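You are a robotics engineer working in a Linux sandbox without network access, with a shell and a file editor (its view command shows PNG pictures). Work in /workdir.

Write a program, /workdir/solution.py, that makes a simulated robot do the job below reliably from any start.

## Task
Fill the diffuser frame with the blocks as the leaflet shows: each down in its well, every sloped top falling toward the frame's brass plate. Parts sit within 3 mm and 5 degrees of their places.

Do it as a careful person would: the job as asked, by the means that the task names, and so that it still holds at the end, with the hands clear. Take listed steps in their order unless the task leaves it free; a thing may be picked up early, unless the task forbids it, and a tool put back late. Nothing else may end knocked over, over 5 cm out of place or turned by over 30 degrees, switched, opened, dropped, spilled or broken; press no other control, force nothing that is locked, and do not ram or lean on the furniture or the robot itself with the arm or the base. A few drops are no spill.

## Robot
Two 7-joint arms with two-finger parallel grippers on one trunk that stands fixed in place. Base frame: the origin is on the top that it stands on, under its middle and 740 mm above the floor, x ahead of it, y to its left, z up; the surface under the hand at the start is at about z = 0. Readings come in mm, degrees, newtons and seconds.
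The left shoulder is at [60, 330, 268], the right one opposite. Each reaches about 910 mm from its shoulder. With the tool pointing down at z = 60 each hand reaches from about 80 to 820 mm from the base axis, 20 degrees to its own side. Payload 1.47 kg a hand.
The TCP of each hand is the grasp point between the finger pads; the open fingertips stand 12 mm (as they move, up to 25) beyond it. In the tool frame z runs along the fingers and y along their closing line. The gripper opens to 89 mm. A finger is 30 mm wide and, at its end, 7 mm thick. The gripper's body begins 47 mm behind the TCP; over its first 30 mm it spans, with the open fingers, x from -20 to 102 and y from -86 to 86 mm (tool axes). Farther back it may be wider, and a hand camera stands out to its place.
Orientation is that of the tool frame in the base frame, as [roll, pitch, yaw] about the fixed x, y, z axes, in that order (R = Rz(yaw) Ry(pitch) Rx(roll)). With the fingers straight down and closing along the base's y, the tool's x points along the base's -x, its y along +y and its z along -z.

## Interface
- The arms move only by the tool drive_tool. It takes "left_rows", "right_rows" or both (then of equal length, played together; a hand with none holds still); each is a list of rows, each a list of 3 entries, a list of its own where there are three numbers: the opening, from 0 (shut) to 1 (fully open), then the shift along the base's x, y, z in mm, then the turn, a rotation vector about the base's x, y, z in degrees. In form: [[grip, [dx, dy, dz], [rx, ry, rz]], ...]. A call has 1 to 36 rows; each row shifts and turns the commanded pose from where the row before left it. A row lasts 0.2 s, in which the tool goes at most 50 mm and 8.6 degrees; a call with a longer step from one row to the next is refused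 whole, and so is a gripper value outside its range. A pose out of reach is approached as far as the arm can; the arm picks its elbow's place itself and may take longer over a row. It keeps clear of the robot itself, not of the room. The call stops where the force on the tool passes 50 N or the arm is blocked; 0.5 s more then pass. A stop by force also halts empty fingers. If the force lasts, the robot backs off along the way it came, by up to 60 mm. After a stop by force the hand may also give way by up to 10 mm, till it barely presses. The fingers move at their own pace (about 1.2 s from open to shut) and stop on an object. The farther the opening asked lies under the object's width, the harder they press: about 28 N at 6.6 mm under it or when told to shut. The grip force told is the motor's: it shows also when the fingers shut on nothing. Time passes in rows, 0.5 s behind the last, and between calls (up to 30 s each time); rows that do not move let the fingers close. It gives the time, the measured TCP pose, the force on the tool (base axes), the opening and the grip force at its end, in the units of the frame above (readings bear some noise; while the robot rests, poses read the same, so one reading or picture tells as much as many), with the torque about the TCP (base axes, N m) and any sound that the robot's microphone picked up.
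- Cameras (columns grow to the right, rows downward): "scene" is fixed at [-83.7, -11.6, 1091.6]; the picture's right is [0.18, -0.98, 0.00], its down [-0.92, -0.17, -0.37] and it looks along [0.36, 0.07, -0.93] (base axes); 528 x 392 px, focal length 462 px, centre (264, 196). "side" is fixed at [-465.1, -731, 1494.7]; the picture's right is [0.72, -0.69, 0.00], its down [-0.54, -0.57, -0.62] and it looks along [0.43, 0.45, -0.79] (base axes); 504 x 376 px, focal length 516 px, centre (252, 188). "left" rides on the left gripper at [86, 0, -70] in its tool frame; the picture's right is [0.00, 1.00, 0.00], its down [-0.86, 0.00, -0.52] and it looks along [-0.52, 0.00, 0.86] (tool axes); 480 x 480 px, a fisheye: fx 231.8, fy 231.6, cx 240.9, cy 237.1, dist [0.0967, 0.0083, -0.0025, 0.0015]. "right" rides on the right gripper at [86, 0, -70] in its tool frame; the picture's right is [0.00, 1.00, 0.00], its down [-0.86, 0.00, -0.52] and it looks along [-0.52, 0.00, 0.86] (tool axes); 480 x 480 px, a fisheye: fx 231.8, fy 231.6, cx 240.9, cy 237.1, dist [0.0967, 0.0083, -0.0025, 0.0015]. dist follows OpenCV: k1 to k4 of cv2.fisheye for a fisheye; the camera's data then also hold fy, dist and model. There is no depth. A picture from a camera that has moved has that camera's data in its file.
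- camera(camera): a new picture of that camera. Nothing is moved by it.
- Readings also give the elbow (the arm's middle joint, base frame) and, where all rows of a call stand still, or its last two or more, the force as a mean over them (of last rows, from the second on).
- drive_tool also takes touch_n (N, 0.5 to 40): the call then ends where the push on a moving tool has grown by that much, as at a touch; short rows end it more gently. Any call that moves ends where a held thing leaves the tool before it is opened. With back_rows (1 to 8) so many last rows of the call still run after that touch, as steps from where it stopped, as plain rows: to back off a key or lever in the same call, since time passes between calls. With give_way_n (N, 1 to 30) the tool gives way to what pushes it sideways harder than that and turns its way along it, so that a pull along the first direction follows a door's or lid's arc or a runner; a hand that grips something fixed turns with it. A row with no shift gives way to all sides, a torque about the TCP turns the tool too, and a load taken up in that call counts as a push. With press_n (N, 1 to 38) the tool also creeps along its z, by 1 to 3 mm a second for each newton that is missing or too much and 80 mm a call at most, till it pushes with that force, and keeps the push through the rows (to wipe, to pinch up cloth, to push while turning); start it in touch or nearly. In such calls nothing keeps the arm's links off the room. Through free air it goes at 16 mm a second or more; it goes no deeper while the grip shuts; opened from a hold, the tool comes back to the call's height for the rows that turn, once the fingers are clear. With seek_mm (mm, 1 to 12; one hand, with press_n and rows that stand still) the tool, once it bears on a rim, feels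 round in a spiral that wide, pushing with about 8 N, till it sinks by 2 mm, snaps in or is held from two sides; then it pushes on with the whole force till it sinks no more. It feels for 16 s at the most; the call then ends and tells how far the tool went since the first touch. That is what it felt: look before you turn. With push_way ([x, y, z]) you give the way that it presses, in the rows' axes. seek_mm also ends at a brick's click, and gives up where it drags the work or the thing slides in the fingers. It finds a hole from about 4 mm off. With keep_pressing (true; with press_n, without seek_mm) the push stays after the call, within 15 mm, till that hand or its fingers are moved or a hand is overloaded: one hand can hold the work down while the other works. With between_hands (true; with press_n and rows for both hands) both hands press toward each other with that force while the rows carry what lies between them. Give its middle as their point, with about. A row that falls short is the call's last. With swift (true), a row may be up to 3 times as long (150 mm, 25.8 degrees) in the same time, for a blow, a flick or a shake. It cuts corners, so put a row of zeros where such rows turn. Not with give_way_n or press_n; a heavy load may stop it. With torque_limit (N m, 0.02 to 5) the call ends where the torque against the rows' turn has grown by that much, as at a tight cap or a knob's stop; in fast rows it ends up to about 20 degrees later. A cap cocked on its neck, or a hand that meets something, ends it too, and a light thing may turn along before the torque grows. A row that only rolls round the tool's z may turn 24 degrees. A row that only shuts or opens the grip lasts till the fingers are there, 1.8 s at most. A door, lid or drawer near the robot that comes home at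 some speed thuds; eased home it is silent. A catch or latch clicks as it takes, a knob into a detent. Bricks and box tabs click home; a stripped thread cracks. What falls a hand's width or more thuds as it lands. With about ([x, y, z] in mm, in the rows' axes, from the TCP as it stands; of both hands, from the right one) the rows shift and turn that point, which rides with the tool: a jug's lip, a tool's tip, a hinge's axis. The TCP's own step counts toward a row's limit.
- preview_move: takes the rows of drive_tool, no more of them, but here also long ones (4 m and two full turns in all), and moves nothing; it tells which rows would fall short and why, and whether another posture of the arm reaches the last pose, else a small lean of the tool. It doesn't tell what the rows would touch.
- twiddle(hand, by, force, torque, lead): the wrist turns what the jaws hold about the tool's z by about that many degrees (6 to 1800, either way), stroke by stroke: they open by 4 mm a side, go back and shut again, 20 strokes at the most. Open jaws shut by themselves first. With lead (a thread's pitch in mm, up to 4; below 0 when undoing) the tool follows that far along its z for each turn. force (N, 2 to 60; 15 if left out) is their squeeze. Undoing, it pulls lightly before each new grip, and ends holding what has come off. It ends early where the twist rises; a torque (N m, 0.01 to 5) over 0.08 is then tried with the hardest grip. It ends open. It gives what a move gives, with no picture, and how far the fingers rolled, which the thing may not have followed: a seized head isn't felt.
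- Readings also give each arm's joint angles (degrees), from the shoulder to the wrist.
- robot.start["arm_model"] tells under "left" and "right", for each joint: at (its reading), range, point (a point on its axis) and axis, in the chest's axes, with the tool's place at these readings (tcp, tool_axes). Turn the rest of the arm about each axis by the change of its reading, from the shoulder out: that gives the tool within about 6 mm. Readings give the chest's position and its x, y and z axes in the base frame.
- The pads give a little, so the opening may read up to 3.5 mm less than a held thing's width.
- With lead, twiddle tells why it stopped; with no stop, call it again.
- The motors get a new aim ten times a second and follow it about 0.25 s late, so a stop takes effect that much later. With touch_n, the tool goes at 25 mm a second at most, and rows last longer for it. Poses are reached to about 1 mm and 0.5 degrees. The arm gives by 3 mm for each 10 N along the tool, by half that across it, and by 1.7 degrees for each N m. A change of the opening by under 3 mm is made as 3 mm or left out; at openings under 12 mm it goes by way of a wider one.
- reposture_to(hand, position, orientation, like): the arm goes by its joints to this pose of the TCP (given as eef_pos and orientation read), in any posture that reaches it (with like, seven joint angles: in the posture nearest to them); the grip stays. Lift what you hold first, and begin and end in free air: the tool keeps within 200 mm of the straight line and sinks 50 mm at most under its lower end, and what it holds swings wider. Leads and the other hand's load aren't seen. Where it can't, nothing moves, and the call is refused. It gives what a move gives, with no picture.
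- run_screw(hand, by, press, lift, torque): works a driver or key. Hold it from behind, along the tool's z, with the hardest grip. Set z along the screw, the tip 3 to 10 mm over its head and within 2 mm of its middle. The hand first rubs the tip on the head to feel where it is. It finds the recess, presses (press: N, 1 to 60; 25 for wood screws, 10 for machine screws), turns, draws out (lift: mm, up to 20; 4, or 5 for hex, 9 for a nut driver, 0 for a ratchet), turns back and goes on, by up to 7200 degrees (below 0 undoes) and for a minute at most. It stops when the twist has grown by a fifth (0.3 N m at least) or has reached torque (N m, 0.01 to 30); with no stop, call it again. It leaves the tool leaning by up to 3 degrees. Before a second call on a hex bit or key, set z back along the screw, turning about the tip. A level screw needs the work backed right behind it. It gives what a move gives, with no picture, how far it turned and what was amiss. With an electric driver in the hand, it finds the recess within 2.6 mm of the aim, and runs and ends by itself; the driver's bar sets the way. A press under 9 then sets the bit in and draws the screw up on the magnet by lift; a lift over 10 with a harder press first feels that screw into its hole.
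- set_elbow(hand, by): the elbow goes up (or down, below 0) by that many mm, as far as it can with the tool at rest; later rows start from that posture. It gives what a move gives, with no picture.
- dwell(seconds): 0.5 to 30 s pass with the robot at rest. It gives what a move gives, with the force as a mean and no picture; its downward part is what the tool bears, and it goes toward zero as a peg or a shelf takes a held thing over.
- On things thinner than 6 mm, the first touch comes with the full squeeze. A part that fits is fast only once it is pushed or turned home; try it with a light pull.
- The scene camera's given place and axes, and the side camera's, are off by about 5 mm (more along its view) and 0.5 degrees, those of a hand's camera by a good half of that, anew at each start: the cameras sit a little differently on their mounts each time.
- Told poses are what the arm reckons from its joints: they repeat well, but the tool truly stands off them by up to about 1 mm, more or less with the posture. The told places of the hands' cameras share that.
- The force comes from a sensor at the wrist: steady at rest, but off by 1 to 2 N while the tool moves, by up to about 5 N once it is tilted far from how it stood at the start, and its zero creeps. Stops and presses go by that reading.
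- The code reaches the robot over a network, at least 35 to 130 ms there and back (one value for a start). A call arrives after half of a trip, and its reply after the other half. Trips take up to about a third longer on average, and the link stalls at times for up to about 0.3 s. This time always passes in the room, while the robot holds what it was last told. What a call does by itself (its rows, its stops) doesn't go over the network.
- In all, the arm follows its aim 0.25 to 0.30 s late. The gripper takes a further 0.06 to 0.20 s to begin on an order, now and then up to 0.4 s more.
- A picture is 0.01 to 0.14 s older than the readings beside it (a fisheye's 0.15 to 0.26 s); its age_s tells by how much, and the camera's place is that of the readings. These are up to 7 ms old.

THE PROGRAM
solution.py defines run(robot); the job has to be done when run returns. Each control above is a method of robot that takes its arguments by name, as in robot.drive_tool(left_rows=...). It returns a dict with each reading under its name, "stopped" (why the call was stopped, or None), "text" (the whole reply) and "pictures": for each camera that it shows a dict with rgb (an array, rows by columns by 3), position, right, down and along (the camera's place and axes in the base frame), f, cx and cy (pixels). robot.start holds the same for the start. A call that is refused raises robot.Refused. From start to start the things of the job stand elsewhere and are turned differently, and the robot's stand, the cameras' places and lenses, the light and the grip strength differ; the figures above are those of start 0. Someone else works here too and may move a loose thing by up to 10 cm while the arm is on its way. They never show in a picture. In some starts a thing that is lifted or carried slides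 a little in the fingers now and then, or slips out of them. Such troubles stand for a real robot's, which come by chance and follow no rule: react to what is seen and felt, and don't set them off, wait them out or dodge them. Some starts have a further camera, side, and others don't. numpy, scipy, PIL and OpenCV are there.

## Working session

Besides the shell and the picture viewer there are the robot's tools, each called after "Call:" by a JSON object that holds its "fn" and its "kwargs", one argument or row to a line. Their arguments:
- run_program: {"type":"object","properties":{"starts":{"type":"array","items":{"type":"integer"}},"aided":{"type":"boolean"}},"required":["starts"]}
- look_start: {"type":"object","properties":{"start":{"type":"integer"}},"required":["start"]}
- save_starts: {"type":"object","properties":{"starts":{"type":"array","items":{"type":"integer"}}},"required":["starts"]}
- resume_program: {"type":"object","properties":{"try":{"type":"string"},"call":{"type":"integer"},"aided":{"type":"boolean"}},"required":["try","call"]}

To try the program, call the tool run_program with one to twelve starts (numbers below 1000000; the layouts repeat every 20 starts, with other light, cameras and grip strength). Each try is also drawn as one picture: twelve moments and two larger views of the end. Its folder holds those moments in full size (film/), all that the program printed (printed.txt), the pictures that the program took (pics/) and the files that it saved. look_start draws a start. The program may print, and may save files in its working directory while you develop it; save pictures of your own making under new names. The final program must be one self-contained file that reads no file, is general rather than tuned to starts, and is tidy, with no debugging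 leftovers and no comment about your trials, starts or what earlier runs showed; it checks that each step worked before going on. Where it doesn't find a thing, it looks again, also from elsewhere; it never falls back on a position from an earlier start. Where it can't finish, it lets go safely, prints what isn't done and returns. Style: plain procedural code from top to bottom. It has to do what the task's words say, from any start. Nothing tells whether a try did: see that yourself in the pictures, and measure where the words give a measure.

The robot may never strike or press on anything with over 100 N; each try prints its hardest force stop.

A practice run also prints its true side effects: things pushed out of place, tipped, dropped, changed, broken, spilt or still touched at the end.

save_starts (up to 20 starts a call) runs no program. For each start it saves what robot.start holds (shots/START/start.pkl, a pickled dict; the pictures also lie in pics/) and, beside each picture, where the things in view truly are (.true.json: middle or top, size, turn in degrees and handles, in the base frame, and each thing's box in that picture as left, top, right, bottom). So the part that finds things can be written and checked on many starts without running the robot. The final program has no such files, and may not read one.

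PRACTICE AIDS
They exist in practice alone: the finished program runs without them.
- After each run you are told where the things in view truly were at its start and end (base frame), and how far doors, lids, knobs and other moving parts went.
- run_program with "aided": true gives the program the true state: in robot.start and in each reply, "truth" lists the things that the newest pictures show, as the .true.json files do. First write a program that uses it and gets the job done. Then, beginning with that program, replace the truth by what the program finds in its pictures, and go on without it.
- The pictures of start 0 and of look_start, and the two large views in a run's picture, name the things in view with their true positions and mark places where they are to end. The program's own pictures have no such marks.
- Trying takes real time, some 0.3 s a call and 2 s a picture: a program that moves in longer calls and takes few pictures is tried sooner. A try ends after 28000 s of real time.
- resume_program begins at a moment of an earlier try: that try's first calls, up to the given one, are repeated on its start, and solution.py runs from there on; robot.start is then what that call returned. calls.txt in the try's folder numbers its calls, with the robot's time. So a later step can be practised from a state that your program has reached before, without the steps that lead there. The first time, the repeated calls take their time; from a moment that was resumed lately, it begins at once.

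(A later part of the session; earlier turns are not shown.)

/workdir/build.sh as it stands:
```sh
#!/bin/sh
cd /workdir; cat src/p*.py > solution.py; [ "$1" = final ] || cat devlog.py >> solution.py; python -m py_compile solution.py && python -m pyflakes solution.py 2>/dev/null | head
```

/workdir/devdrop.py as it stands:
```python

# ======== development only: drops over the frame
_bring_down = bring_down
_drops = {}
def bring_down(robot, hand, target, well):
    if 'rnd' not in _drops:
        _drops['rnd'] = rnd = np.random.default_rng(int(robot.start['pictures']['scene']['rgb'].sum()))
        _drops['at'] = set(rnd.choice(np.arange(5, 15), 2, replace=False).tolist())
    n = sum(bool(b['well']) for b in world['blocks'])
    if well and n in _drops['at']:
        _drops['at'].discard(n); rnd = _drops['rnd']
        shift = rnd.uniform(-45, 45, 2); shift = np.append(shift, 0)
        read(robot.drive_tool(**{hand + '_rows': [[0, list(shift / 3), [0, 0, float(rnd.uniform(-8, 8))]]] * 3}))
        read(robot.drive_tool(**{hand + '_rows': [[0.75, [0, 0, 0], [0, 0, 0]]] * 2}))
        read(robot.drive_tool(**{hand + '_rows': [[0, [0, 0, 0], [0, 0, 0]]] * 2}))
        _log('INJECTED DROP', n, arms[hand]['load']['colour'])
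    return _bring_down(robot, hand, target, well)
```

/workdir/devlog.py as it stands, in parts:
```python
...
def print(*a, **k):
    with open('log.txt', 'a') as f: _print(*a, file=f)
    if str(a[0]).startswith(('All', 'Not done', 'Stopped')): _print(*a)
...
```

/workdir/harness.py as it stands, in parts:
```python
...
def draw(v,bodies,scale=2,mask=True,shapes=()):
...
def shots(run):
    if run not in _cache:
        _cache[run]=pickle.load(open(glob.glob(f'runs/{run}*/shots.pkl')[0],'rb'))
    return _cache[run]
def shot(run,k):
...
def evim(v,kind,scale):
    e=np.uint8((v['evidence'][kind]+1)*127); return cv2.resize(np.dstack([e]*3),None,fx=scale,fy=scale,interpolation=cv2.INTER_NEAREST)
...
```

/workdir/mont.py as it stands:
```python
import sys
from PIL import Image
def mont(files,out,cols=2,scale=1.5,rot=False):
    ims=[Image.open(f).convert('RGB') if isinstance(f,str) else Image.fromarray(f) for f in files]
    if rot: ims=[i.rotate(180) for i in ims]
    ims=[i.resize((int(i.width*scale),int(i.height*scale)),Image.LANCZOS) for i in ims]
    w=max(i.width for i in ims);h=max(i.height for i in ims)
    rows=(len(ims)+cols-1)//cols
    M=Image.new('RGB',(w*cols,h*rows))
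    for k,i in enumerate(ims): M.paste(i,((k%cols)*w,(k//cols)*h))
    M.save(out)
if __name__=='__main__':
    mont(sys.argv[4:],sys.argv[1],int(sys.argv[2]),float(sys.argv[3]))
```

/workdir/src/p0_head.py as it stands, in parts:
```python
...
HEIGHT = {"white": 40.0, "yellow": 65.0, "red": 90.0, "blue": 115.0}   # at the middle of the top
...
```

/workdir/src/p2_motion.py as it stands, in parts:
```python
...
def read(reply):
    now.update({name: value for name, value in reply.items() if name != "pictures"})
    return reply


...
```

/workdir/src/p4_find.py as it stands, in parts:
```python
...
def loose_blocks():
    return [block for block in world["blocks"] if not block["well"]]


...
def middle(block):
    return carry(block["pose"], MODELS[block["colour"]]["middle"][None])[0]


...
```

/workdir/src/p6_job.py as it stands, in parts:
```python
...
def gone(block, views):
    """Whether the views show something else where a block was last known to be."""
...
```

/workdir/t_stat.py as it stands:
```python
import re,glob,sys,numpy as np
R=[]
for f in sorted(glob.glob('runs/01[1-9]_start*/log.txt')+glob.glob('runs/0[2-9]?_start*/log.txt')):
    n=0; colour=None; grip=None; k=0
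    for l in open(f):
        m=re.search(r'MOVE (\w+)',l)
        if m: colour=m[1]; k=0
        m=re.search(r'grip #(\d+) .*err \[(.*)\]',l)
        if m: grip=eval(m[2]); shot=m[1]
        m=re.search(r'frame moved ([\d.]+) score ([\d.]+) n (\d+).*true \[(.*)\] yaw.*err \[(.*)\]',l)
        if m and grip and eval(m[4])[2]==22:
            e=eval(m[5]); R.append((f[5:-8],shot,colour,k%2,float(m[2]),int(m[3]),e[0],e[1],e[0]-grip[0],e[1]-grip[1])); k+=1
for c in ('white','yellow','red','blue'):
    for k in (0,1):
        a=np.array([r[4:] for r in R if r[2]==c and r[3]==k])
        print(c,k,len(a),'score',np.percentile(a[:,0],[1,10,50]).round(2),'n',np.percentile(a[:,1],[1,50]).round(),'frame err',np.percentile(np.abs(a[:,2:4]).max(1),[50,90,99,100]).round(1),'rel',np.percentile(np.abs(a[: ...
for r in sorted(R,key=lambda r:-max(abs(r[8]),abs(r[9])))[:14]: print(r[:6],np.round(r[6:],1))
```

```bash
cd /workdir && cat t_dbg.py | head -40; cat harness.py
```

```text
exec(open('harness.py').read())
exec(open('t_plan.py').read().split("if __name__")[0].split('\n',1)[1])
S=shots('017_start42'); shot('017_start42',len(S)-1); world['failed']=[]
b=[b for b in loose_blocks() if b['colour']=='red'][0]
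print(desc(world['leaflet']),desc(world['frame']))
grasps,share=all_grasps('red'); picks=b['pose']@grasps
for name,shapes in (('all',obstacles(b)),('no leaflet',[s for i,s in enumerate(obstacles(b)) if i!=4]),('no blocks',room_solids(0)+[mat_solid(),frame_solid(world['frame'])]),('no frame',room_solids(0)+[mat_solid()]+block_solids(b))):
    for o in OPENINGS:
        r=hand_room(picks,o,shapes); print(name,o,r.max().round(1),(r>2).sum(),[reachable(h,picks[r>2],o,shapes).sum() for h in HANDS])
sim(True,8)
import types, glob, sys, time
sys.path.insert(0,'/workdir')
import dev
for _f in sorted(glob.glob('/workdir/src/p*.py')): exec(compile(open(_f).read(),_f,'exec'))
np.set_printoptions(precision=1,suppress=True,linewidth=170)
FR={0:(378,102),1:(328,102),2:(378,52),3:(378,102),4:(328,102),5:(328,102),6:(378,-48),7:(328,102),8:(378,-48),9:(328,102),10:(328,102),11:(378,-48),12:(328,52),13:(328,102),14:(328,102),15:(328,102),16:(328,102),17:(378,102),18:(328,102),19:(378,52)}
def setup(s):
    robot=types.SimpleNamespace(start=dev.start(s)); now.clear(); world.clear(); read(robot.start)
    for h in HANDS: set_up_arm(robot,h)
    fx,fy=FR[s%20]
    world['mat']=pose((fx-9,fy,8)); world['frame']=pose((fx,fy,8))@turned('z',-90); world['blocks']=[]
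    return robot
import pickle
from mont import mont
COL={46:'white',71:'yellow',96:'red',121:'blue'}
def tblocks(T):
    out=[]
    for t in T:
        if 'block' not in t['name']: continue
        c=COL[int(t['size'][2])]; h=t['size'][2]
        R=turned('z',t['yaw'])
        if t['tilt']>45: R=R@turned('y',90)
        out.append({'colour':c,'pose':pose(t['centre'])@R@pose((0,0,-h/2)),'tilt':t['tilt'],'t':t})
    return out
def load_views(f,cams=HANDS):
    V=[]
    for sh in pickle.load(open(f,'rb')):
        if sh['cam'] not in cams: continue
        now.update(sh['now'])
        for h in HANDS: arms[h]['opening']=now[h+'_gripper_width']
        v=make_view(sh['cam'],sh['pic']); v.update(tag=sh['tag'],rgb=sh['pic']['rgb'],truth=sh['truth'],now=dict(sh['now'])); V.append(v)
    return V
def draw(v,bodies,scale=2,mask=True,shapes=()):
    im=cv2.resize(v['rgb'] if 'rgb' in v else np.uint8(v['image']),None,fx=scale,fy=scale,interpolation=cv2.INTER_CUBIC)
    if mask:
        m=cv2.resize(np.uint8(v['depth']<4000),None,fx=scale,fy=scale,interpolation=cv2.INTER_NEAREST)
        cv2.drawContours(im,cv2.findContours(m,cv2.RETR_LIST,cv2.CHAIN_APPROX_NONE)[0],-1,(255,0,255),1)
    for kind,at in bodies:
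        e=find_edges(v,kind,at,shapes)
        if e:
            ag=agreement(e[2],e[3],np.zeros(len(e[0])),0.9).max(1)
            for p,a in zip(project(v,e[0]),ag):
                cv2.circle(im,tuple(int(round(x*16)) for x in (p+0.5)*scale-0.5),14,(0,255,0) if a>0.4 else (255,255,0) if a>0.15 else (255,0,0),-1,cv2.LINE_AA,4)
    return im
def desc(at,kind=None):
    c=at[:3,3] if kind in(None,'frame') else carry(at,np.array([[0,0,HEIGHT[kind]/2+3]]))[0]
    return '%7.1f %7.1f %6.1f yaw %7.1f tilt %5.1f'%(*c,np.degrees(np.arctan2(at[1,0],at[0,0])),tilt(at))
def showmounts():
    for h,m in mounts.items(): print('  mount',h,m[:3,3].round(2).tolist(),np.degrees(Rotation.from_matrix(m[:3,:3]).as_rotvec()).round(2).tolist())

import copy
_cache={}
def shots(run):
    if run not in _cache:
        _cache[run]=pickle.load(open(glob.glob(f'runs/{run}*/shots.pkl')[0],'rb'))
    return _cache[run]
def shot(run,k):
    S=shots(run); sh=S[k]
    if not arms or arms.get('_run')!=run and False: pass
    if _cache.get('cur')!=run:
        s=int(glob.glob(f'runs/{run}*')[0].split('start')[1]); 
        robot=types.SimpleNamespace(start=dev.start(s%20)); now.clear(); read(robot.start)
        for h in HANDS: set_up_arm(robot,h)
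        _cache['cur']=run
    now.update(sh['now']); world.clear(); world.update(copy.deepcopy(sh['world'])); mounts.clear(); mounts.update(sh['mounts'])
    for h in HANDS: arms[h].update(copy.deepcopy(sh['arms'][h]))
    pic=dict(sh['pic']); pic['rgb']=cv2.imdecode(pic['rgb'],1)
    v=make_view(sh['cam'],pic); v.update(rgb=pic['rgb'],truth=sh['truth'],k=k)
    return v
def crop(im,v,p,scale,r=70):
    c=project(v,np.array(p,float)[None])[0]*scale; x,y=int(c[0]),int(c[1]); R=int(r*scale)
    im=cv2.copyMakeBorder(im,R,R,R,R,cv2.BORDER_CONSTANT); return im[y:y+2*R,x:x+2*R]
def evim(v,kind,scale):
    e=np.uint8((v['evidence'][kind]+1)*127); return cv2.resize(np.dstack([e]*3),None,fx=scale,fy=scale,interpolation=cv2.INTER_NEAREST)
def tours(run):
    import re
    return [list(range(int(m[2])-int(m[1])+1,int(m[2])+1)) for m in re.finditer(r'tour (\d+) views up to #(\d+)',open(glob.glob(f'runs/{run}/log.txt')[0]).read())]
```

```bash
cd /workdir && cat > t_seat.py <<'EOF'
import pickle,glob,sys,numpy as np
for d in sorted(glob.glob(f'runs/{sys.argv[1]}_start*')):
    exec(open('src/p0_head.py').read())
    S=pickle.load(open(d+'/shots.pkl','rb')); worst=[]
    for k,s in enumerate(S):
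        if not s['truth']: continue
        for b in s['world'].get('blocks',[]):
            if not b['well']: continue
            c=b['pose'][:3,3]+[0,0,HEIGHT[b['colour']]/2+3]
            t=min(s['truth'],key=lambda t:np.linalg.norm(c-t['centre']))
            e=np.linalg.norm(c-t['centre'])
            if e<12 and (t['tilt']>1 or e>2.5): worst.append((k,b['colour'],tuple(map(int,b['well'])),t['tilt'],round(e,1)))
    print(d,len(S),len(worst),worst[:3],worst[-1:])
EOF
python t_seat.py 018; for s in 72 79 61; do echo == $s; grep "MOVE\|GET CLEAR" runs/018_start$s/log.txt | cut -c1-150; done
```

```text
runs/018_start60 123 0 [] []
runs/018_start61 128 5 [(32, 'white', (1, -1), 0, np.float64(2.7)), (33, 'white', (1, -1), 0, np.float64(2.7)), (34, 'white', (1, -1), 0, np.float64(2.7))] [(114, 'yellow', (-2, 0), 0, np.float64(2.5))]
runs/018_start62 109 7 [(70, 'white', (-2, -1), 0, np.float64(2.6)), (85, 'white', (-2, -1), 0, np.float64(2.9)), (95, 'white', (-2, -1), 0, np.float64(2.7))] [(95, 'blue', (-1, 0), 0, np.float64(2.7))]
runs/018_start69 119 114 [(22, 'white', (-2, -1), 0, np.float64(3.5)), (23, 'white', (-2, -1), 0, np.float64(3.5)), (24, 'white', (-2, -1), 0, np.float64(3.5))] [(89, 'red', (-2, 1), 0, np.float64(2.6))]
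runs/018_start71 129 0 [] []
runs/018_start72 258 0 [] []
runs/018_start76 114 0 [] []
runs/018_start79 175 0 [] []
== 72
[  58| 121] MOVE white left (318.4 246.7 30.9) yaw -174.5 tilt 0.0 lean 0>0 across depth 17 open 60 cost -3.4 -> (-2, -1)
[ 103| 138] GET CLEAR left Trouble('the white block or one near it is not where it was')
[ 150| 180] MOVE white left (381.0 239.0 30.9) yaw -177.7 tilt 0.0 lean 0>0 across depth 17 open 60 cost -3.3 -> (-2, -1)
[ 187| 196] GET CLEAR left Trouble('the left arm stopped on its way: stopped (left hand): the held thing left the tool; the commanded pose is now the 
[ 233| 237] MOVE white right (318.9 -142.9 30.9) yaw 179.5 tilt 0.0 lean 0>0 across depth 17 open 60 cost -3.4 -> (2, 1)
[ 287| 269] MOVE white right (224.1 -142.7 30.9) yaw -94.7 tilt 0.0 lean 0>0 across depth 17 open 60 cost -3.3 -> (1, -1)
[ 333| 301] MOVE white left (223.4 246.7 30.9) yaw -174.2 tilt 0.0 lean 16>16 across depth 12 open 60 cost -2.1 -> (-2, -1)
[ 360| 312] GET CLEAR left Trouble('the left arm stopped on its way: stopped (left hand): the held thing left the tool; the commanded pose is now the 
[ 406| 349] MOVE white left (223.5 332.2 30.9) yaw -92.4 tilt 0.0 lean 16>16 across depth 12 open 60 cost -1.3 -> (-1, 1)
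[ 462| 420] MOVE blue left (413.7 332.6 68.4) yaw -6.0 tilt 0.0 lean 0>0 across depth 56 open 60 cost -5.1 -> (423.0 352.0 8.0) yaw 0.0 tilt 0.0
[ 522| 503] MOVE white left (282.7 142.3 42.9) yaw -90.0 tilt 0.0 lean 0>0 across depth 18 open 60 cost -3.1 -> (123.0 52.0 0.0) yaw -45.0 tilt 0.0
[ 592| 541] MOVE white left (320.2 229.8 24.4) yaw 142.9 tilt 164.0 lean 29>45 across depth 14 open 60 cost -1.6 -> (293.0 292.0 28.0) yaw -90.0 tilt 
[ 646| 573] MOVE white left (122.7 51.5 22.9) yaw -44.9 tilt 0.0 lean 0>0 across depth 17 open 60 cost -3.2 -> (-2, -1)
[ 693| 625] MOVE white left (271.4 293.0 28.0) yaw -89.4 tilt 90.0 lean 0>0 across depth 19 open 60 cost -2.2 -> (103.0 52.0 20.0) yaw 90.0 tilt 90.0
[ 761| 665] MOVE white left (125.9 51.6 20.0) yaw 90.1 tilt 90.0 lean 30>60 across depth 19 open 60 cost -2.2 -> (123.0 52.0 0.0) yaw -45.0 tilt 0.0
[ 812| 699] MOVE white left (122.4 50.4 22.9) yaw -45.3 tilt 0.0 lean 0>0 across depth 17 open 60 cost -3.1 -> (0, 0)
[ 862| 729] MOVE yellow right (419.7 -128.9 43.4) yaw -51.1 tilt 0.0 lean 0>0 along depth 41 open 60 cost -4.7 -> (1, 1)
[ 889| 741] GET CLEAR right Trouble('the right arm stopped on its way: stopped (right hand): the held thing left the tool; the commanded pose is now t
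[ 934| 787] MOVE yellow right (420.5 -114.0 43.4) yaw -57.5 tilt 0.0 lean 0>0 along depth 41 open 60 cost -4.8 -> (1, 1)
[ 992| 820] MOVE yellow right (319.6 -312.4 43.4) yaw -90.2 tilt 0.0 lean 0>0 along depth 41 open 60 cost -4.4 -> (2, -1)
[1040| 848] MOVE yellow left (191.2 394.2 43.4) yaw 173.0 tilt 0.0 lean 16>16 across depth 28 open 60 cost -2.7 -> (-2, 0)
[1068| 862] GET CLEAR left Trouble('the left arm stopped on its way: stopped (left hand): the held thing left the tool; the commanded pose is now the 
[1114| 895] MOVE yellow left (194.6 462.1 43.4) yaw -54.6 tilt 0.0 lean 8>8 across depth 29 open 60 cost -3.8 -> (-2, 0)
[1171| 942] MOVE yellow left (186.4 353.0 28.0) yaw 122.7 tilt 90.0 lean 30>30 across depth 46 open 60 cost -2.8 -> (258.0 324.5 28.0) yaw 180.0 tilt 
[1238| 979] MOVE yellow left (258.5 290.4 28.0) yaw -179.9 tilt 90.0 lean 45>45 across depth 34 open 60 cost -2.8 -> (123.0 52.0 0.0) yaw 135.0 tilt 0
[1266| 991] GET CLEAR left Trouble('the left hand stopped on its way up: stopped in row 5 (left hand): the held thing left the tool; the commanded pos
[1319|1038] MOVE yellow left (258.2 293.0 28.0) yaw -179.1 tilt 90.0 lean 15>75 across depth 16 open 60 cost -2.8 -> (423.0 -308.0 8.0) yaw 180.0 tilt
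[1384|1071] MOVE yellow right (422.7 -308.8 43.4) yaw 179.6 tilt 0.0 lean 0>0 along depth 41 open 60 cost -4.0 -> (-1, -1)
[1435|1105] MOVE red right (319.3 -227.9 55.9) yaw 5.9 tilt 0.0 lean 0>0 across depth 56 open 60 cost -4.6 -> (2, 0)
[1487|1138] MOVE red left (318.5 417.6 55.9) yaw -94.5 tilt 0.0 lean 0>0 across depth 37 open 60 cost -4.4 -> (-2, 1)
[1533|1168] MOVE red right (104.2 -91.4 20.0) yaw 67.7 tilt 90.0 lean 0>0 along depth 74 open 60 cost -3.6 -> (378.0 -218.0 28.0) yaw 0.0 tilt 90.0
[1584|1201] MOVE red right (331.1 -219.0 28.0) yaw -0.2 tilt 90.0 lean 15>75 along depth 48 open 60 cost -3.6 -> (363.0 -203.0 8.0) yaw -90.0 tilt 0.0
[1614|1215] GET CLEAR right Trouble('the right arm stopped on its way: stopped (right hand): the held thing left the tool; the commanded pose is now t
[1664|1294] MOVE red right (465.2 -114.4 28.0) yaw 0.7 tilt 90.0 lean 0>0 along depth 74 open 50 cost -1.1 -> (423.0 -278.0 28.0) yaw 151.1 tilt 90.0
[1740|1343] MOVE red right (376.1 -278.5 28.0) yaw 163.0 tilt 90.0 lean 15>75 along depth 30 open 60 cost -2.4 -> (348.0 -158.0 8.0) yaw 90.0 tilt 0.0
[1800|1374] MOVE red right (348.0 -158.7 55.9) yaw 90.3 tilt 0.0 lean 0>0 along depth 46 open 60 cost -4.5 -> (0, -1)
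[1850|1407] MOVE blue left (422.0 354.2 68.4) yaw 0.2 tilt 0.0 lean 0>0 along depth 36 open 60 cost -4.4 -> (-1, 0)
[1902|1439] MOVE blue right (12.5 -227.0 60.4) yaw -138.0 tilt 0.0 lean 16>16 across depth 17 open 60 cost -1.7 -> (1, 0)
[1956|1476] MOVE blue right (87.0 -147.1 20.0) yaw 45.7 tilt 90.0 lean 15>75 along depth 22 open 60 cost -2.5 -> (378.0 -263.0 8.0) yaw -90.0 tilt 0.0
[2014|1513] MOVE blue right (378.0 -262.8 68.4) yaw -90.4 tilt 0.0 lean 0>0 along depth 49 open 60 cost -4.3 -> (0, 1)
== 79
[  59| 114] MOVE white right (369.1 -143.0 30.9) yaw 179.2 tilt 0.0 lean 0>0 across depth 15 open 60 cost -3.1 -> (2, 1)
[ 131| 152] MOVE white left (368.9 247.3 30.9) yaw -174.4 tilt 0.0 lean 0>0 across depth 17 open 60 cost -3.4 -> (-2, -1)
[ 180| 184] MOVE white left (273.9 247.3 30.9) yaw -174.1 tilt 0.0 lean 0>0 across depth 17 open 60 cost -3.1 -> (-1, 1)
[ 226| 215] MOVE white right (274.6 -142.8 30.9) yaw -94.2 tilt 0.0 lean 0>0 across depth 17 open 60 cost -3.3 -> (1, -1)
[ 272| 244] MOVE white left (273.9 332.9 30.9) yaw -92.8 tilt 0.0 lean 0>0 across depth 17 open 60 cost -2.9 -> (0, 0)
[ 318| 279] MOVE yellow right (454.0 -117.0 43.4) yaw 78.8 tilt 0.0 lean 0>0 along depth 41 open 60 cost -4.8 -> (1, 1)
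[ 345| 289] GET CLEAR right Trouble('the right hand stopped on its way up: stopped in row 5 (right hand): the held thing left the tool; the commanded 
[ 395| 330] MOVE yellow right (450.1 -112.7 43.4) yaw 78.2 tilt 0.0 lean 0>0 along depth 41 open 60 cost -4.8 -> (1, 1)
[ 456| 371] MOVE yellow left (368.8 333.1 43.4) yaw 89.8 tilt 0.0 lean 8>8 across depth 24 open 60 cost -3.7 -> (-2, 0)
[ 509| 407] MOVE yellow right (369.5 -312.7 43.4) yaw -90.7 tilt 0.0 lean 0>0 along depth 41 open 60 cost -4.4 -> (2, -1)
[ 558| 525] MOVE yellow left (170.7 429.4 20.0) yaw -79.9 tilt 90.0 lean 15>15 across depth 33 open 60 cost -2.1 -> (125.9 22.2 20.0) yaw 90.0 tilt 90
[ 640| 567] MOVE yellow left (162.1 21.9 20.0) yaw 89.9 tilt 90.0 lean 30>60 across depth 36 open 60 cost -3.1 -> (173.4 22.2 0.0) yaw -135.0 tilt 0.0
[ 694| 605] MOVE yellow left (172.9 23.4 35.4) yaw -134.3 tilt 0.0 lean 0>0 along depth 41 open 60 cost -4.7 -> (-1, -1)
[ 746| 643] MOVE red right (369.3 -227.9 55.9) yaw 5.7 tilt 0.0 lean 0>0 across depth 56 open 60 cost -4.6 -> (2, 0)
[ 777| 655] GET CLEAR right Trouble('the right arm stopped on its way: stopped (right hand): the held thing left the tool; the commanded pose is now t
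[ 828| 694] MOVE red right (385.2 -126.4 55.9) yaw -49.1 tilt 0.0 lean 0>0 across depth 56 open 60 cost -4.9 -> (2, 0)
[ 887| 728] MOVE red right (464.4 -228.0 55.9) yaw -176.3 tilt 0.0 lean 0>0 along depth 46 open 60 cost -4.3 -> (0, -1)
[ 937| 763] MOVE red left (369.0 417.6 55.9) yaw -93.8 tilt 0.0 lean 0>0 across depth 37 open 60 cost -4.4 -> (-2, 1)
[ 986| 793] MOVE blue left (464.2 332.7 68.4) yaw -6.1 tilt 0.0 lean 0>0 along depth 36 open 60 cost -4.5 -> (-1, 0)
[1032| 821] MOVE blue right (143.9 -257.4 60.4) yaw 178.6 tilt 0.0 lean 16>16 along depth 22 open 60 cost 0.6 -> (1, 0)
[1082| 850] MOVE blue right (241.7 -354.1 68.4) yaw 20.8 tilt 0.0 lean 0>0 along depth 49 open 60 cost -4.0 -> (0, 1)
[1109| 862] GET CLEAR right Trouble('the right arm stopped on its way: stopped (right hand): the held thing left the tool; the commanded pose is now t
[1156| 896] MOVE blue right (407.7 -168.0 28.0) yaw -58.4 tilt 90.0 lean 15>75 across depth 60 open 60 cost -3.6 -> (428.4 -202.8 8.0) yaw 0.0 tilt 0.
[1191| 909] GET CLEAR right Trouble('the right hand stopped on its way up: stopped in row 8 (right hand): the held thing left the tool; the commanded 
[1240| 947] MOVE blue right (408.1 -169.9 28.0) yaw -57.8 tilt 90.0 lean 30>60 across depth 61 open 60 cost -3.6 -> (383.4 -292.8 8.0) yaw 0.0 tilt 0.
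[1303| 979] MOVE blue right (384.1 -293.5 68.4) yaw 0.7 tilt 0.0 lean 0>0 along depth 49 open 60 cost -4.2 -> (0, 1)
== 61
[  59| 121] MOVE white right (319.5 -92.4 30.9) yaw 179.3 tilt 0.0 lean 0>0 across depth 17 open 60 cost -3.4 -> (2, 1)
[ 130| 157] MOVE white left (319.6 297.9 30.9) yaw -174.3 tilt 0.0 lean 0>0 across depth 17 open 60 cost -3.4 -> (-2, -1)
[ 179| 188] MOVE white right (224.7 -92.1 30.9) yaw -94.3 tilt 0.0 lean 0>0 across depth 17 open 60 cost -3.3 -> (1, -1)
[ 225| 217] MOVE white left (224.3 298.0 30.9) yaw -174.0 tilt 0.0 lean 16>16 across depth 12 open 60 cost -1.9 -> (-1, 1)
[ 274| 247] MOVE white left (224.1 383.3 30.9) yaw -92.0 tilt 0.0 lean 8>8 across depth 15 open 60 cost -2.3 -> (0, 0)
[ 316| 275] MOVE yellow right (402.4 -72.6 43.4) yaw -50.4 tilt 0.0 lean 0>0 along depth 41 open 60 cost -4.8 -> (1, 1)
[ 364| 304] MOVE yellow left (319.4 383.5 43.4) yaw 89.3 tilt 0.0 lean 8>8 across depth 24 open 60 cost -3.7 -> (-2, 0)
[ 415| 336] MOVE yellow right (319.7 -262.4 43.4) yaw -90.4 tilt 0.0 lean 0>0 along depth 41 open 60 cost -4.4 -> (2, -1)
[ 464| 402] MOVE yellow left (122.4 446.7 20.0) yaw 167.7 tilt 90.0 lean 15>15 along depth 47 open 60 cost -3.5 -> (259.0 375.5 28.0) yaw -118.9 tilt 
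[ 529| 443] MOVE yellow left (258.2 341.4 28.0) yaw -111.0 tilt 90.0 lean 45>45 along depth 37 open 60 cost -3.5 -> (259.0 343.0 8.0) yaw -90.0 tilt 0
[ 578| 476] MOVE yellow left (259.1 343.1 43.4) yaw -90.0 tilt 0.0 lean 0>0 along depth 31 open 60 cost -4.5 -> (-1, -1)
[ 622| 511] MOVE red right (319.4 -177.4 55.9) yaw 5.2 tilt 0.0 lean 0>0 across depth 56 open 60 cost -4.6 -> (2, 0)
[ 671| 544] MOVE red right (414.4 -177.7 55.9) yaw -177.2 tilt 0.0 lean 0>0 along depth 46 open 60 cost -4.3 -> (0, -1)
[ 725| 576] MOVE red left (319.2 468.4 55.9) yaw -93.3 tilt 0.0 lean 0>0 across depth 37 open 60 cost -4.4 -> (-2, 1)
[ 775| 608] MOVE blue left (414.5 383.1 68.4) yaw -6.2 tilt 0.0 lean 0>0 along depth 36 open 60 cost -4.5 -> (-1, 0)
[ 797| 617] GET CLEAR left Trouble('the left hand stopped on its way up: stopped in row 5 (left hand): the held thing left the tool; the commanded pos
[ 842| 663] MOVE blue left (405.2 389.1 68.4) yaw -5.5 tilt 0.0 lean 0>0 across depth 36 open 60 cost -4.5 -> (-1, 0)
[ 902| 704] MOVE blue right (76.5 -94.6 60.4) yaw 60.3 tilt 0.0 lean 0>0 along depth 36 open 60 cost -4.2 -> (1, 0)
[ 955| 735] MOVE blue right (88.7 -194.7 60.4) yaw -162.1 tilt 0.0 lean 8>8 across depth 29 open 60 cost -3.0 -> (0, 1)
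```

```bash
cd /workdir && grep "frame moved\|survey done\|drive off" runs/018_start69/log.txt | cut -c1-190 | head -40; python t_stat.py 018 2>&1 | tail -12
```

```text
[  56| 116] survey done #17 frame (329.2 102.5 8.0) yaw -90.0 tilt 0.0  | true [328.0, 102.0, 22.0] yaw -90.0 tilt 0 err [1.2, 0.5, 0.0] missing [0, 0, 0, 0] seated 0
[ 112| 141]    frame moved 2.1 score 0.70 n 392 (329.1 101.0 6.6) yaw -89.9 tilt 0.0  | true [328.0, 102.0, 22.0] yaw -90.0 tilt 0 err [1.1, -1.0, -1.4]
[ 121| 148]    frame moved 1.6 score 0.52 n 258 (330.6 100.4 6.8) yaw -90.0 tilt 0.0  | true [328.0, 102.0, 22.0] yaw -90.0 tilt 0 err [2.6, -1.6, -1.2]
[ 126| 152]    drive off [0.9, 0.7, 2.2] F [0.0, 1.2, 8.3] w 40.0 None
[ 159| 172]    frame moved 3.6 score 0.71 n 430 (328.7 103.1 8.0) yaw -90.0 tilt 0.0  | true [328.0, 102.0, 22.0] yaw -90.0 tilt 0 err [0.7, 1.1, -0.0]
[ 169| 179]    frame moved 0.4 score 0.66 n 368 (328.5 102.8 7.9) yaw -90.0 tilt 0.0  | true [328.0, 102.0, 22.0] yaw -90.0 tilt 0 err [0.5, 0.8, -0.1]
[ 174| 182]    drive off [0.5, 0.1, 1.7] F [-0.5, -0.8, 2.6] w 40.0 None
[ 204| 201]    frame moved 1.5 score 0.56 n 551 (328.8 101.4 8.0) yaw -90.0 tilt 0.0  | true [328.0, 102.0, 22.0] yaw -90.0 tilt 0 err [0.8, -0.6, -0.0]
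[ 213| 207]    frame moved 1.3 score 0.59 n 411 (330.0 100.9 7.5) yaw -89.9 tilt 0.0  | true [328.0, 102.0, 22.0] yaw -90.0 tilt 0 err [2.0, -1.1, -0.5]
[ 218| 210]    drive off [1.0, -0.2, 1.3] F [2.0, -0.2, 2.5] w 40.0 None
[ 249| 230]    frame moved 2.8 score 0.63 n 554 (328.4 103.1 8.2) yaw -90.0 tilt 0.0  | true [328.0, 102.0, 22.0] yaw -90.0 tilt 0 err [0.4, 1.1, 0.2]
[ 258| 236]    frame moved 0.5 score 0.59 n 431 (328.1 102.7 8.0) yaw -90.0 tilt 0.0  | true [328.0, 102.0, 22.0] yaw -90.0 tilt 0 err [0.1, 0.7, -0.0]
[ 265| 240]    drive off [0.6, 0.4, 1.8] F [0.1, -1.8, 4.8] w 40.0 None
[ 296| 258]    frame moved 1.7 score 0.52 n 567 (329.0 101.3 8.0) yaw -89.9 tilt 0.0  | true [328.0, 102.0, 22.0] yaw -90.0 tilt 0 err [1.0, -0.7, -0.0]
[ 306| 265]    frame moved 1.5 score 0.53 n 532 (330.3 100.7 7.4) yaw -89.9 tilt 0.0  | true [328.0, 102.0, 22.0] yaw -90.0 tilt 0 err [2.3, -1.3, -0.6]
[ 311| 268]    drive off [0.7, 0.3, 1.4] F [2.3, -1.5, 2.8] w 40.0 None
[ 344| 291]    frame moved 3.8 score 0.54 n 429 (328.2 103.8 7.5) yaw -89.8 tilt 0.0  | true [328.0, 102.0, 22.0] yaw -90.0 tilt 0 err [0.2, 1.8, -0.5]
[ 352| 297]    frame moved 0.8 score 0.56 n 336 (327.9 103.4 8.2) yaw -89.8 tilt 0.0  | true [328.0, 102.0, 22.0] yaw -90.0 tilt 0 err [-0.1, 1.4, 0.2]
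[ 358| 300]    drive off [0.6, 0.1, 1.1] F [0.4, -4.6, 2.7] w 40.0 None
[ 395| 323]    frame moved 2.0 score 0.45 n 662 (328.6 101.6 7.7) yaw -90.0 tilt 0.0  | true [328.0, 102.0, 22.0] yaw -90.0 tilt 0 err [0.6, -0.4, -0.3]
[ 403| 330]    frame moved 1.5 score 0.44 n 552 (330.0 101.1 7.2) yaw -89.7 tilt 0.0  | true [328.0, 102.0, 22.0] yaw -90.0 tilt 0 err [2.0, -0.9, -0.8]
[ 409| 334]    drive off [0.5, -0.1, 0.9] F [1.3, -1.3, 0.4] w 40.0 None
[ 438| 353]    frame moved 1.5 score 0.51 n 651 (329.4 102.3 7.9) yaw -90.0 tilt 0.0  | true [328.0, 102.0, 22.0] yaw -90.0 tilt 0 err [1.4, 0.3, -0.1]
[ 446| 360]    frame moved 1.1 score 0.48 n 444 (328.9 101.5 7.4) yaw -90.0 tilt 0.0  | true [328.0, 102.0, 22.0] yaw -90.0 tilt 0 err [0.9, -0.5, -0.6]
[ 453| 363]    drive off [0.3, -0.7, 2.0] F [-0.8, 0.9, 3.7] w 40.0 None
[ 529| 495]    drive off [-0.3, -0.6, -0.3] F [0.0, 0.0, 1.3] w 40.0 stopped in row 12 (left hand): the force on the tool changed by as much as was asked; the 
[ 582| 532]    drive off [-0.2, -0.0, 4.3] F [0.4, -0.3, 0.4] w 40.0 stopped in row 11 (left hand): the force on the tool changed by as much as was asked; the 
[ 618| 554]    frame moved 0.2 score 0.47 n 768 (329.0 101.5 7.2) yaw -90.0 tilt 0.0  | true [328.0, 102.0, 22.0] yaw -90.0 tilt 0 err [1.0, -0.5, -0.8]
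[ 626| 560]    frame moved 1.5 score 0.49 n 657 (330.2 100.7 7.5) yaw -90.0 tilt 0.0  | true [328.0, 102.0, 22.0] yaw -90.0 tilt 0 err [2.2, -1.3, -0.5]
[ 632| 562]    drive off [-0.1, -0.5, 0.7] F [2.8, -0.1, 0.7] w 40.0 None
[ 667| 587]    frame moved 3.5 score 0.51 n 748 (328.6 103.8 7.9) yaw -89.9 tilt 0.0  | true [328.0, 102.0, 22.0] yaw -90.0 tilt 0 err [0.6, 1.8, -0.1]
[ 674| 594]    frame moved 0.6 score 0.57 n 665 (328.3 103.4 7.6) yaw -90.0 tilt 0.0  | true [328.0, 102.0, 22.0] yaw -90.0 tilt 0 err [0.3, 1.4, -0.4]
[ 682| 598]    drive off [0.3, 0.0, 1.0] F [-0.4, -1.7, 2.8] w 40.0 None
[ 721| 629]    frame moved 0.7 score 0.53 n 585 (328.4 103.6 8.2) yaw -90.0 tilt 0.0  | true [328.0, 102.0, 22.0] yaw -90.0 tilt 0 err [0.4, 1.6, 0.2]
[ 729| 635]    frame moved 0.6 score 0.56 n 462 (328.5 104.2 8.0) yaw -89.9 tilt 0.0  | true [328.0, 102.0, 22.0] yaw -90.0 tilt 0 err [0.5, 2.2, 0.0]
[ 736| 639]    drive off [0.1, 0.5, 0.4] F [0.0, -1.3, 1.3] w 40.0 None
[ 770| 661]    frame moved 2.8 score 0.51 n 861 (329.8 101.8 7.6) yaw -90.0 tilt 0.0  | true [328.0, 102.0, 22.0] yaw -90.0 tilt 0 err [1.8, -0.2, -0.4]
[ 777| 667]    frame moved 1.1 score 0.48 n 753 (329.9 100.9 6.9) yaw -89.8 tilt 0.0  | true [328.0, 102.0, 22.0] yaw -90.0 tilt 0 err [1.9, -1.1, -1.1]
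[ 785| 671]    drive off [0.5, -0.1, 1.7] F [1.4, -0.4, 0.7] w 40.0 None
[ 814| 694]    frame moved 2.4 score 0.50 n 795 (329.3 102.7 8.2) yaw -89.8 tilt 0.0  | true [328.0, 102.0, 22.0] yaw -90.0 tilt 0 err [1.3, 0.7, 0.2]
('016_start50', '104', 'blue', 0, 0.4, 126) [ 1.3 -6.   2.  -5.5]
('017_start40', '139', 'blue', 0, 0.35, 129) [ 1.5 -5.4  0.8 -5.4]
('016_start49', '95', 'blue', 1, 0.48, 73) [ 0.5 -4.4  0.8 -5.1]
('011_start7', '114', 'blue', 0, 0.42, 91) [-0.1 -4.  -0.1 -5.1]
('017_start51', '399', 'blue', 1, 0.4, 72) [-0.2 -4.8  0.9 -5.1]
('017_start43', '173', 'blue', 0, 0.41, 89) [-1.1 -5.1  0.1 -5. ]
('011_start2', '101', 'blue', 0, 0.42, 98) [ 0.1 -4.   0.6 -4.8]
('011_start6', '151', 'blue', 0, 0.42, 73) [ 0.9 -4.8 -0.4 -4.7]
('011_start7', '115', 'blue', 1, 0.42, 109) [-0.1 -3.9  0.4 -4.7]
('017_start43', '174', 'blue', 1, 0.53, 53) [-1.8 -4.3  0.2 -4.7]
('016_start49', '94', 'blue', 0, 0.44, 122) [ 0.5 -4.4  0.3 -4.5]
('017_start40', '140', 'blue', 1, 0.39, 70) [ 1.8 -4.7  1.5 -4.5]
```

```bash
cd /workdir && cat > t_dbg.py <<'EOF'
exec(open('harness.py').read())
v=shot('018_start71',94)
b=[b for b in loose_blocks() if b['colour']=='blue' and middle(b)[1]<-450][0]
im=draw(v,[('blue',b['pose'])],2)
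mont([im,evim(v,'blue',2)],'pics/dbg.png',2) if False else cv2.imwrite('pics/dbg.png',np.hstack([im,evim(v,'blue',2)])[:,:,::-1])
print(neutrals, gone(b,[v]))
EOF
python t_dbg.py; grep -n -B6 -A3 GONE runs/018_start71/log.txt | cut -c1-200
```

```text
{'right': array([126.2, 116.4, 109.3], dtype=float32)} True
132-[ 811| 648]    grip #91 moved 0.6 [0.74, 0.58] (379.0 -2.8 151.6) yaw -90.1 tilt 0.2  | true [379.0, -2.0, 152.0] yaw -90.0 tilt 0 err [-0.0, -0.8, -0.4]
133-[ 811| 648]    frame moved 0.4 score 0.59 n 717 (379.0 -48.1 8.4) yaw -89.8 tilt 0.0  | true [378.0, -48.0, 22.0] yaw -90.0 tilt 0 err [1.0, -0.1, 0.4]
134-[ 819| 652]    drive off [-0.4, -0.0, 0.6] F [0.8, -0.9, -0.5] w 39.9 None
135-[ 823| 654]    confirm #92 True blue None (378.7 -4.4 80.8) yaw -90.5 tilt 0.0 score 0.73 n 78 rolled [0.48]  | true [378.0, -3.0, 81.0] yaw -90.0 tilt 0 err [0.7, -1.4, -0.2]
136-[ 823| 658] MOVE blue right (221.5 -344.8 68.4) yaw 16.9 tilt 0.0 lean 0>0 along depth 30 open 60 cost -4.0 -> (1, 0)
137-[ 835| 663]    confirm #93 True blue None (222.1 -345.5 68.4) yaw 15.9 tilt 0.0 score 0.82 n 102 rolled [0.67]  | true [221.0, -345.0, 69.0] yaw 17.0 tilt 0 err [1.1, -0.5, -0.6]
138:[ 842| 666]    GONE #94 blue (131.2 -486.5 60.4) yaw -25.4 tilt 0.0  | true [131.0, -487.0, 61.0] yaw -26.0 tilt 0 err [0.2, 0.5, -0.6]
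139-[ 842| 666] GET CLEAR right Trouble('the blue block or one near it is not where it was')
140-Looking again: the blue block or one near it is not where it was
141-[ 887| 692] tour 12 views up to #106
```

View /workdir/pics/dbg.png

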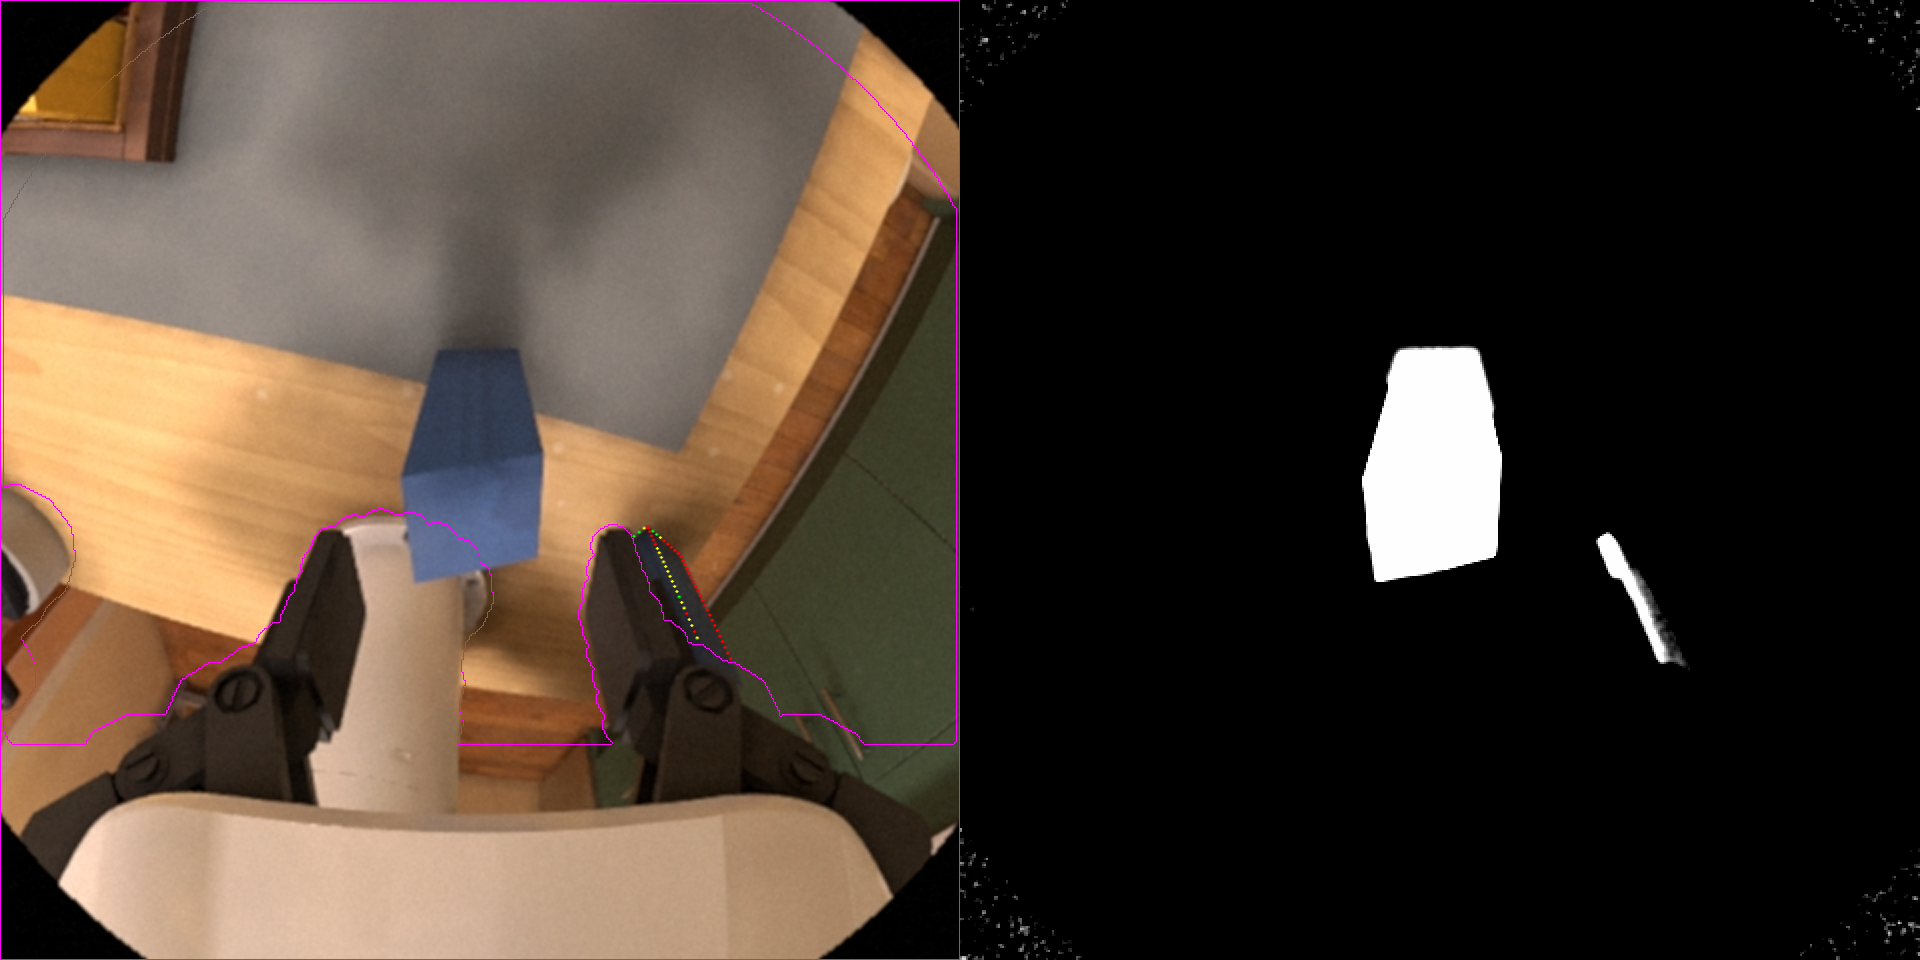

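```bash
cd /workdir && ./build.sh && cat devdrop.py >> solution.py
```

```text
(no output)
```

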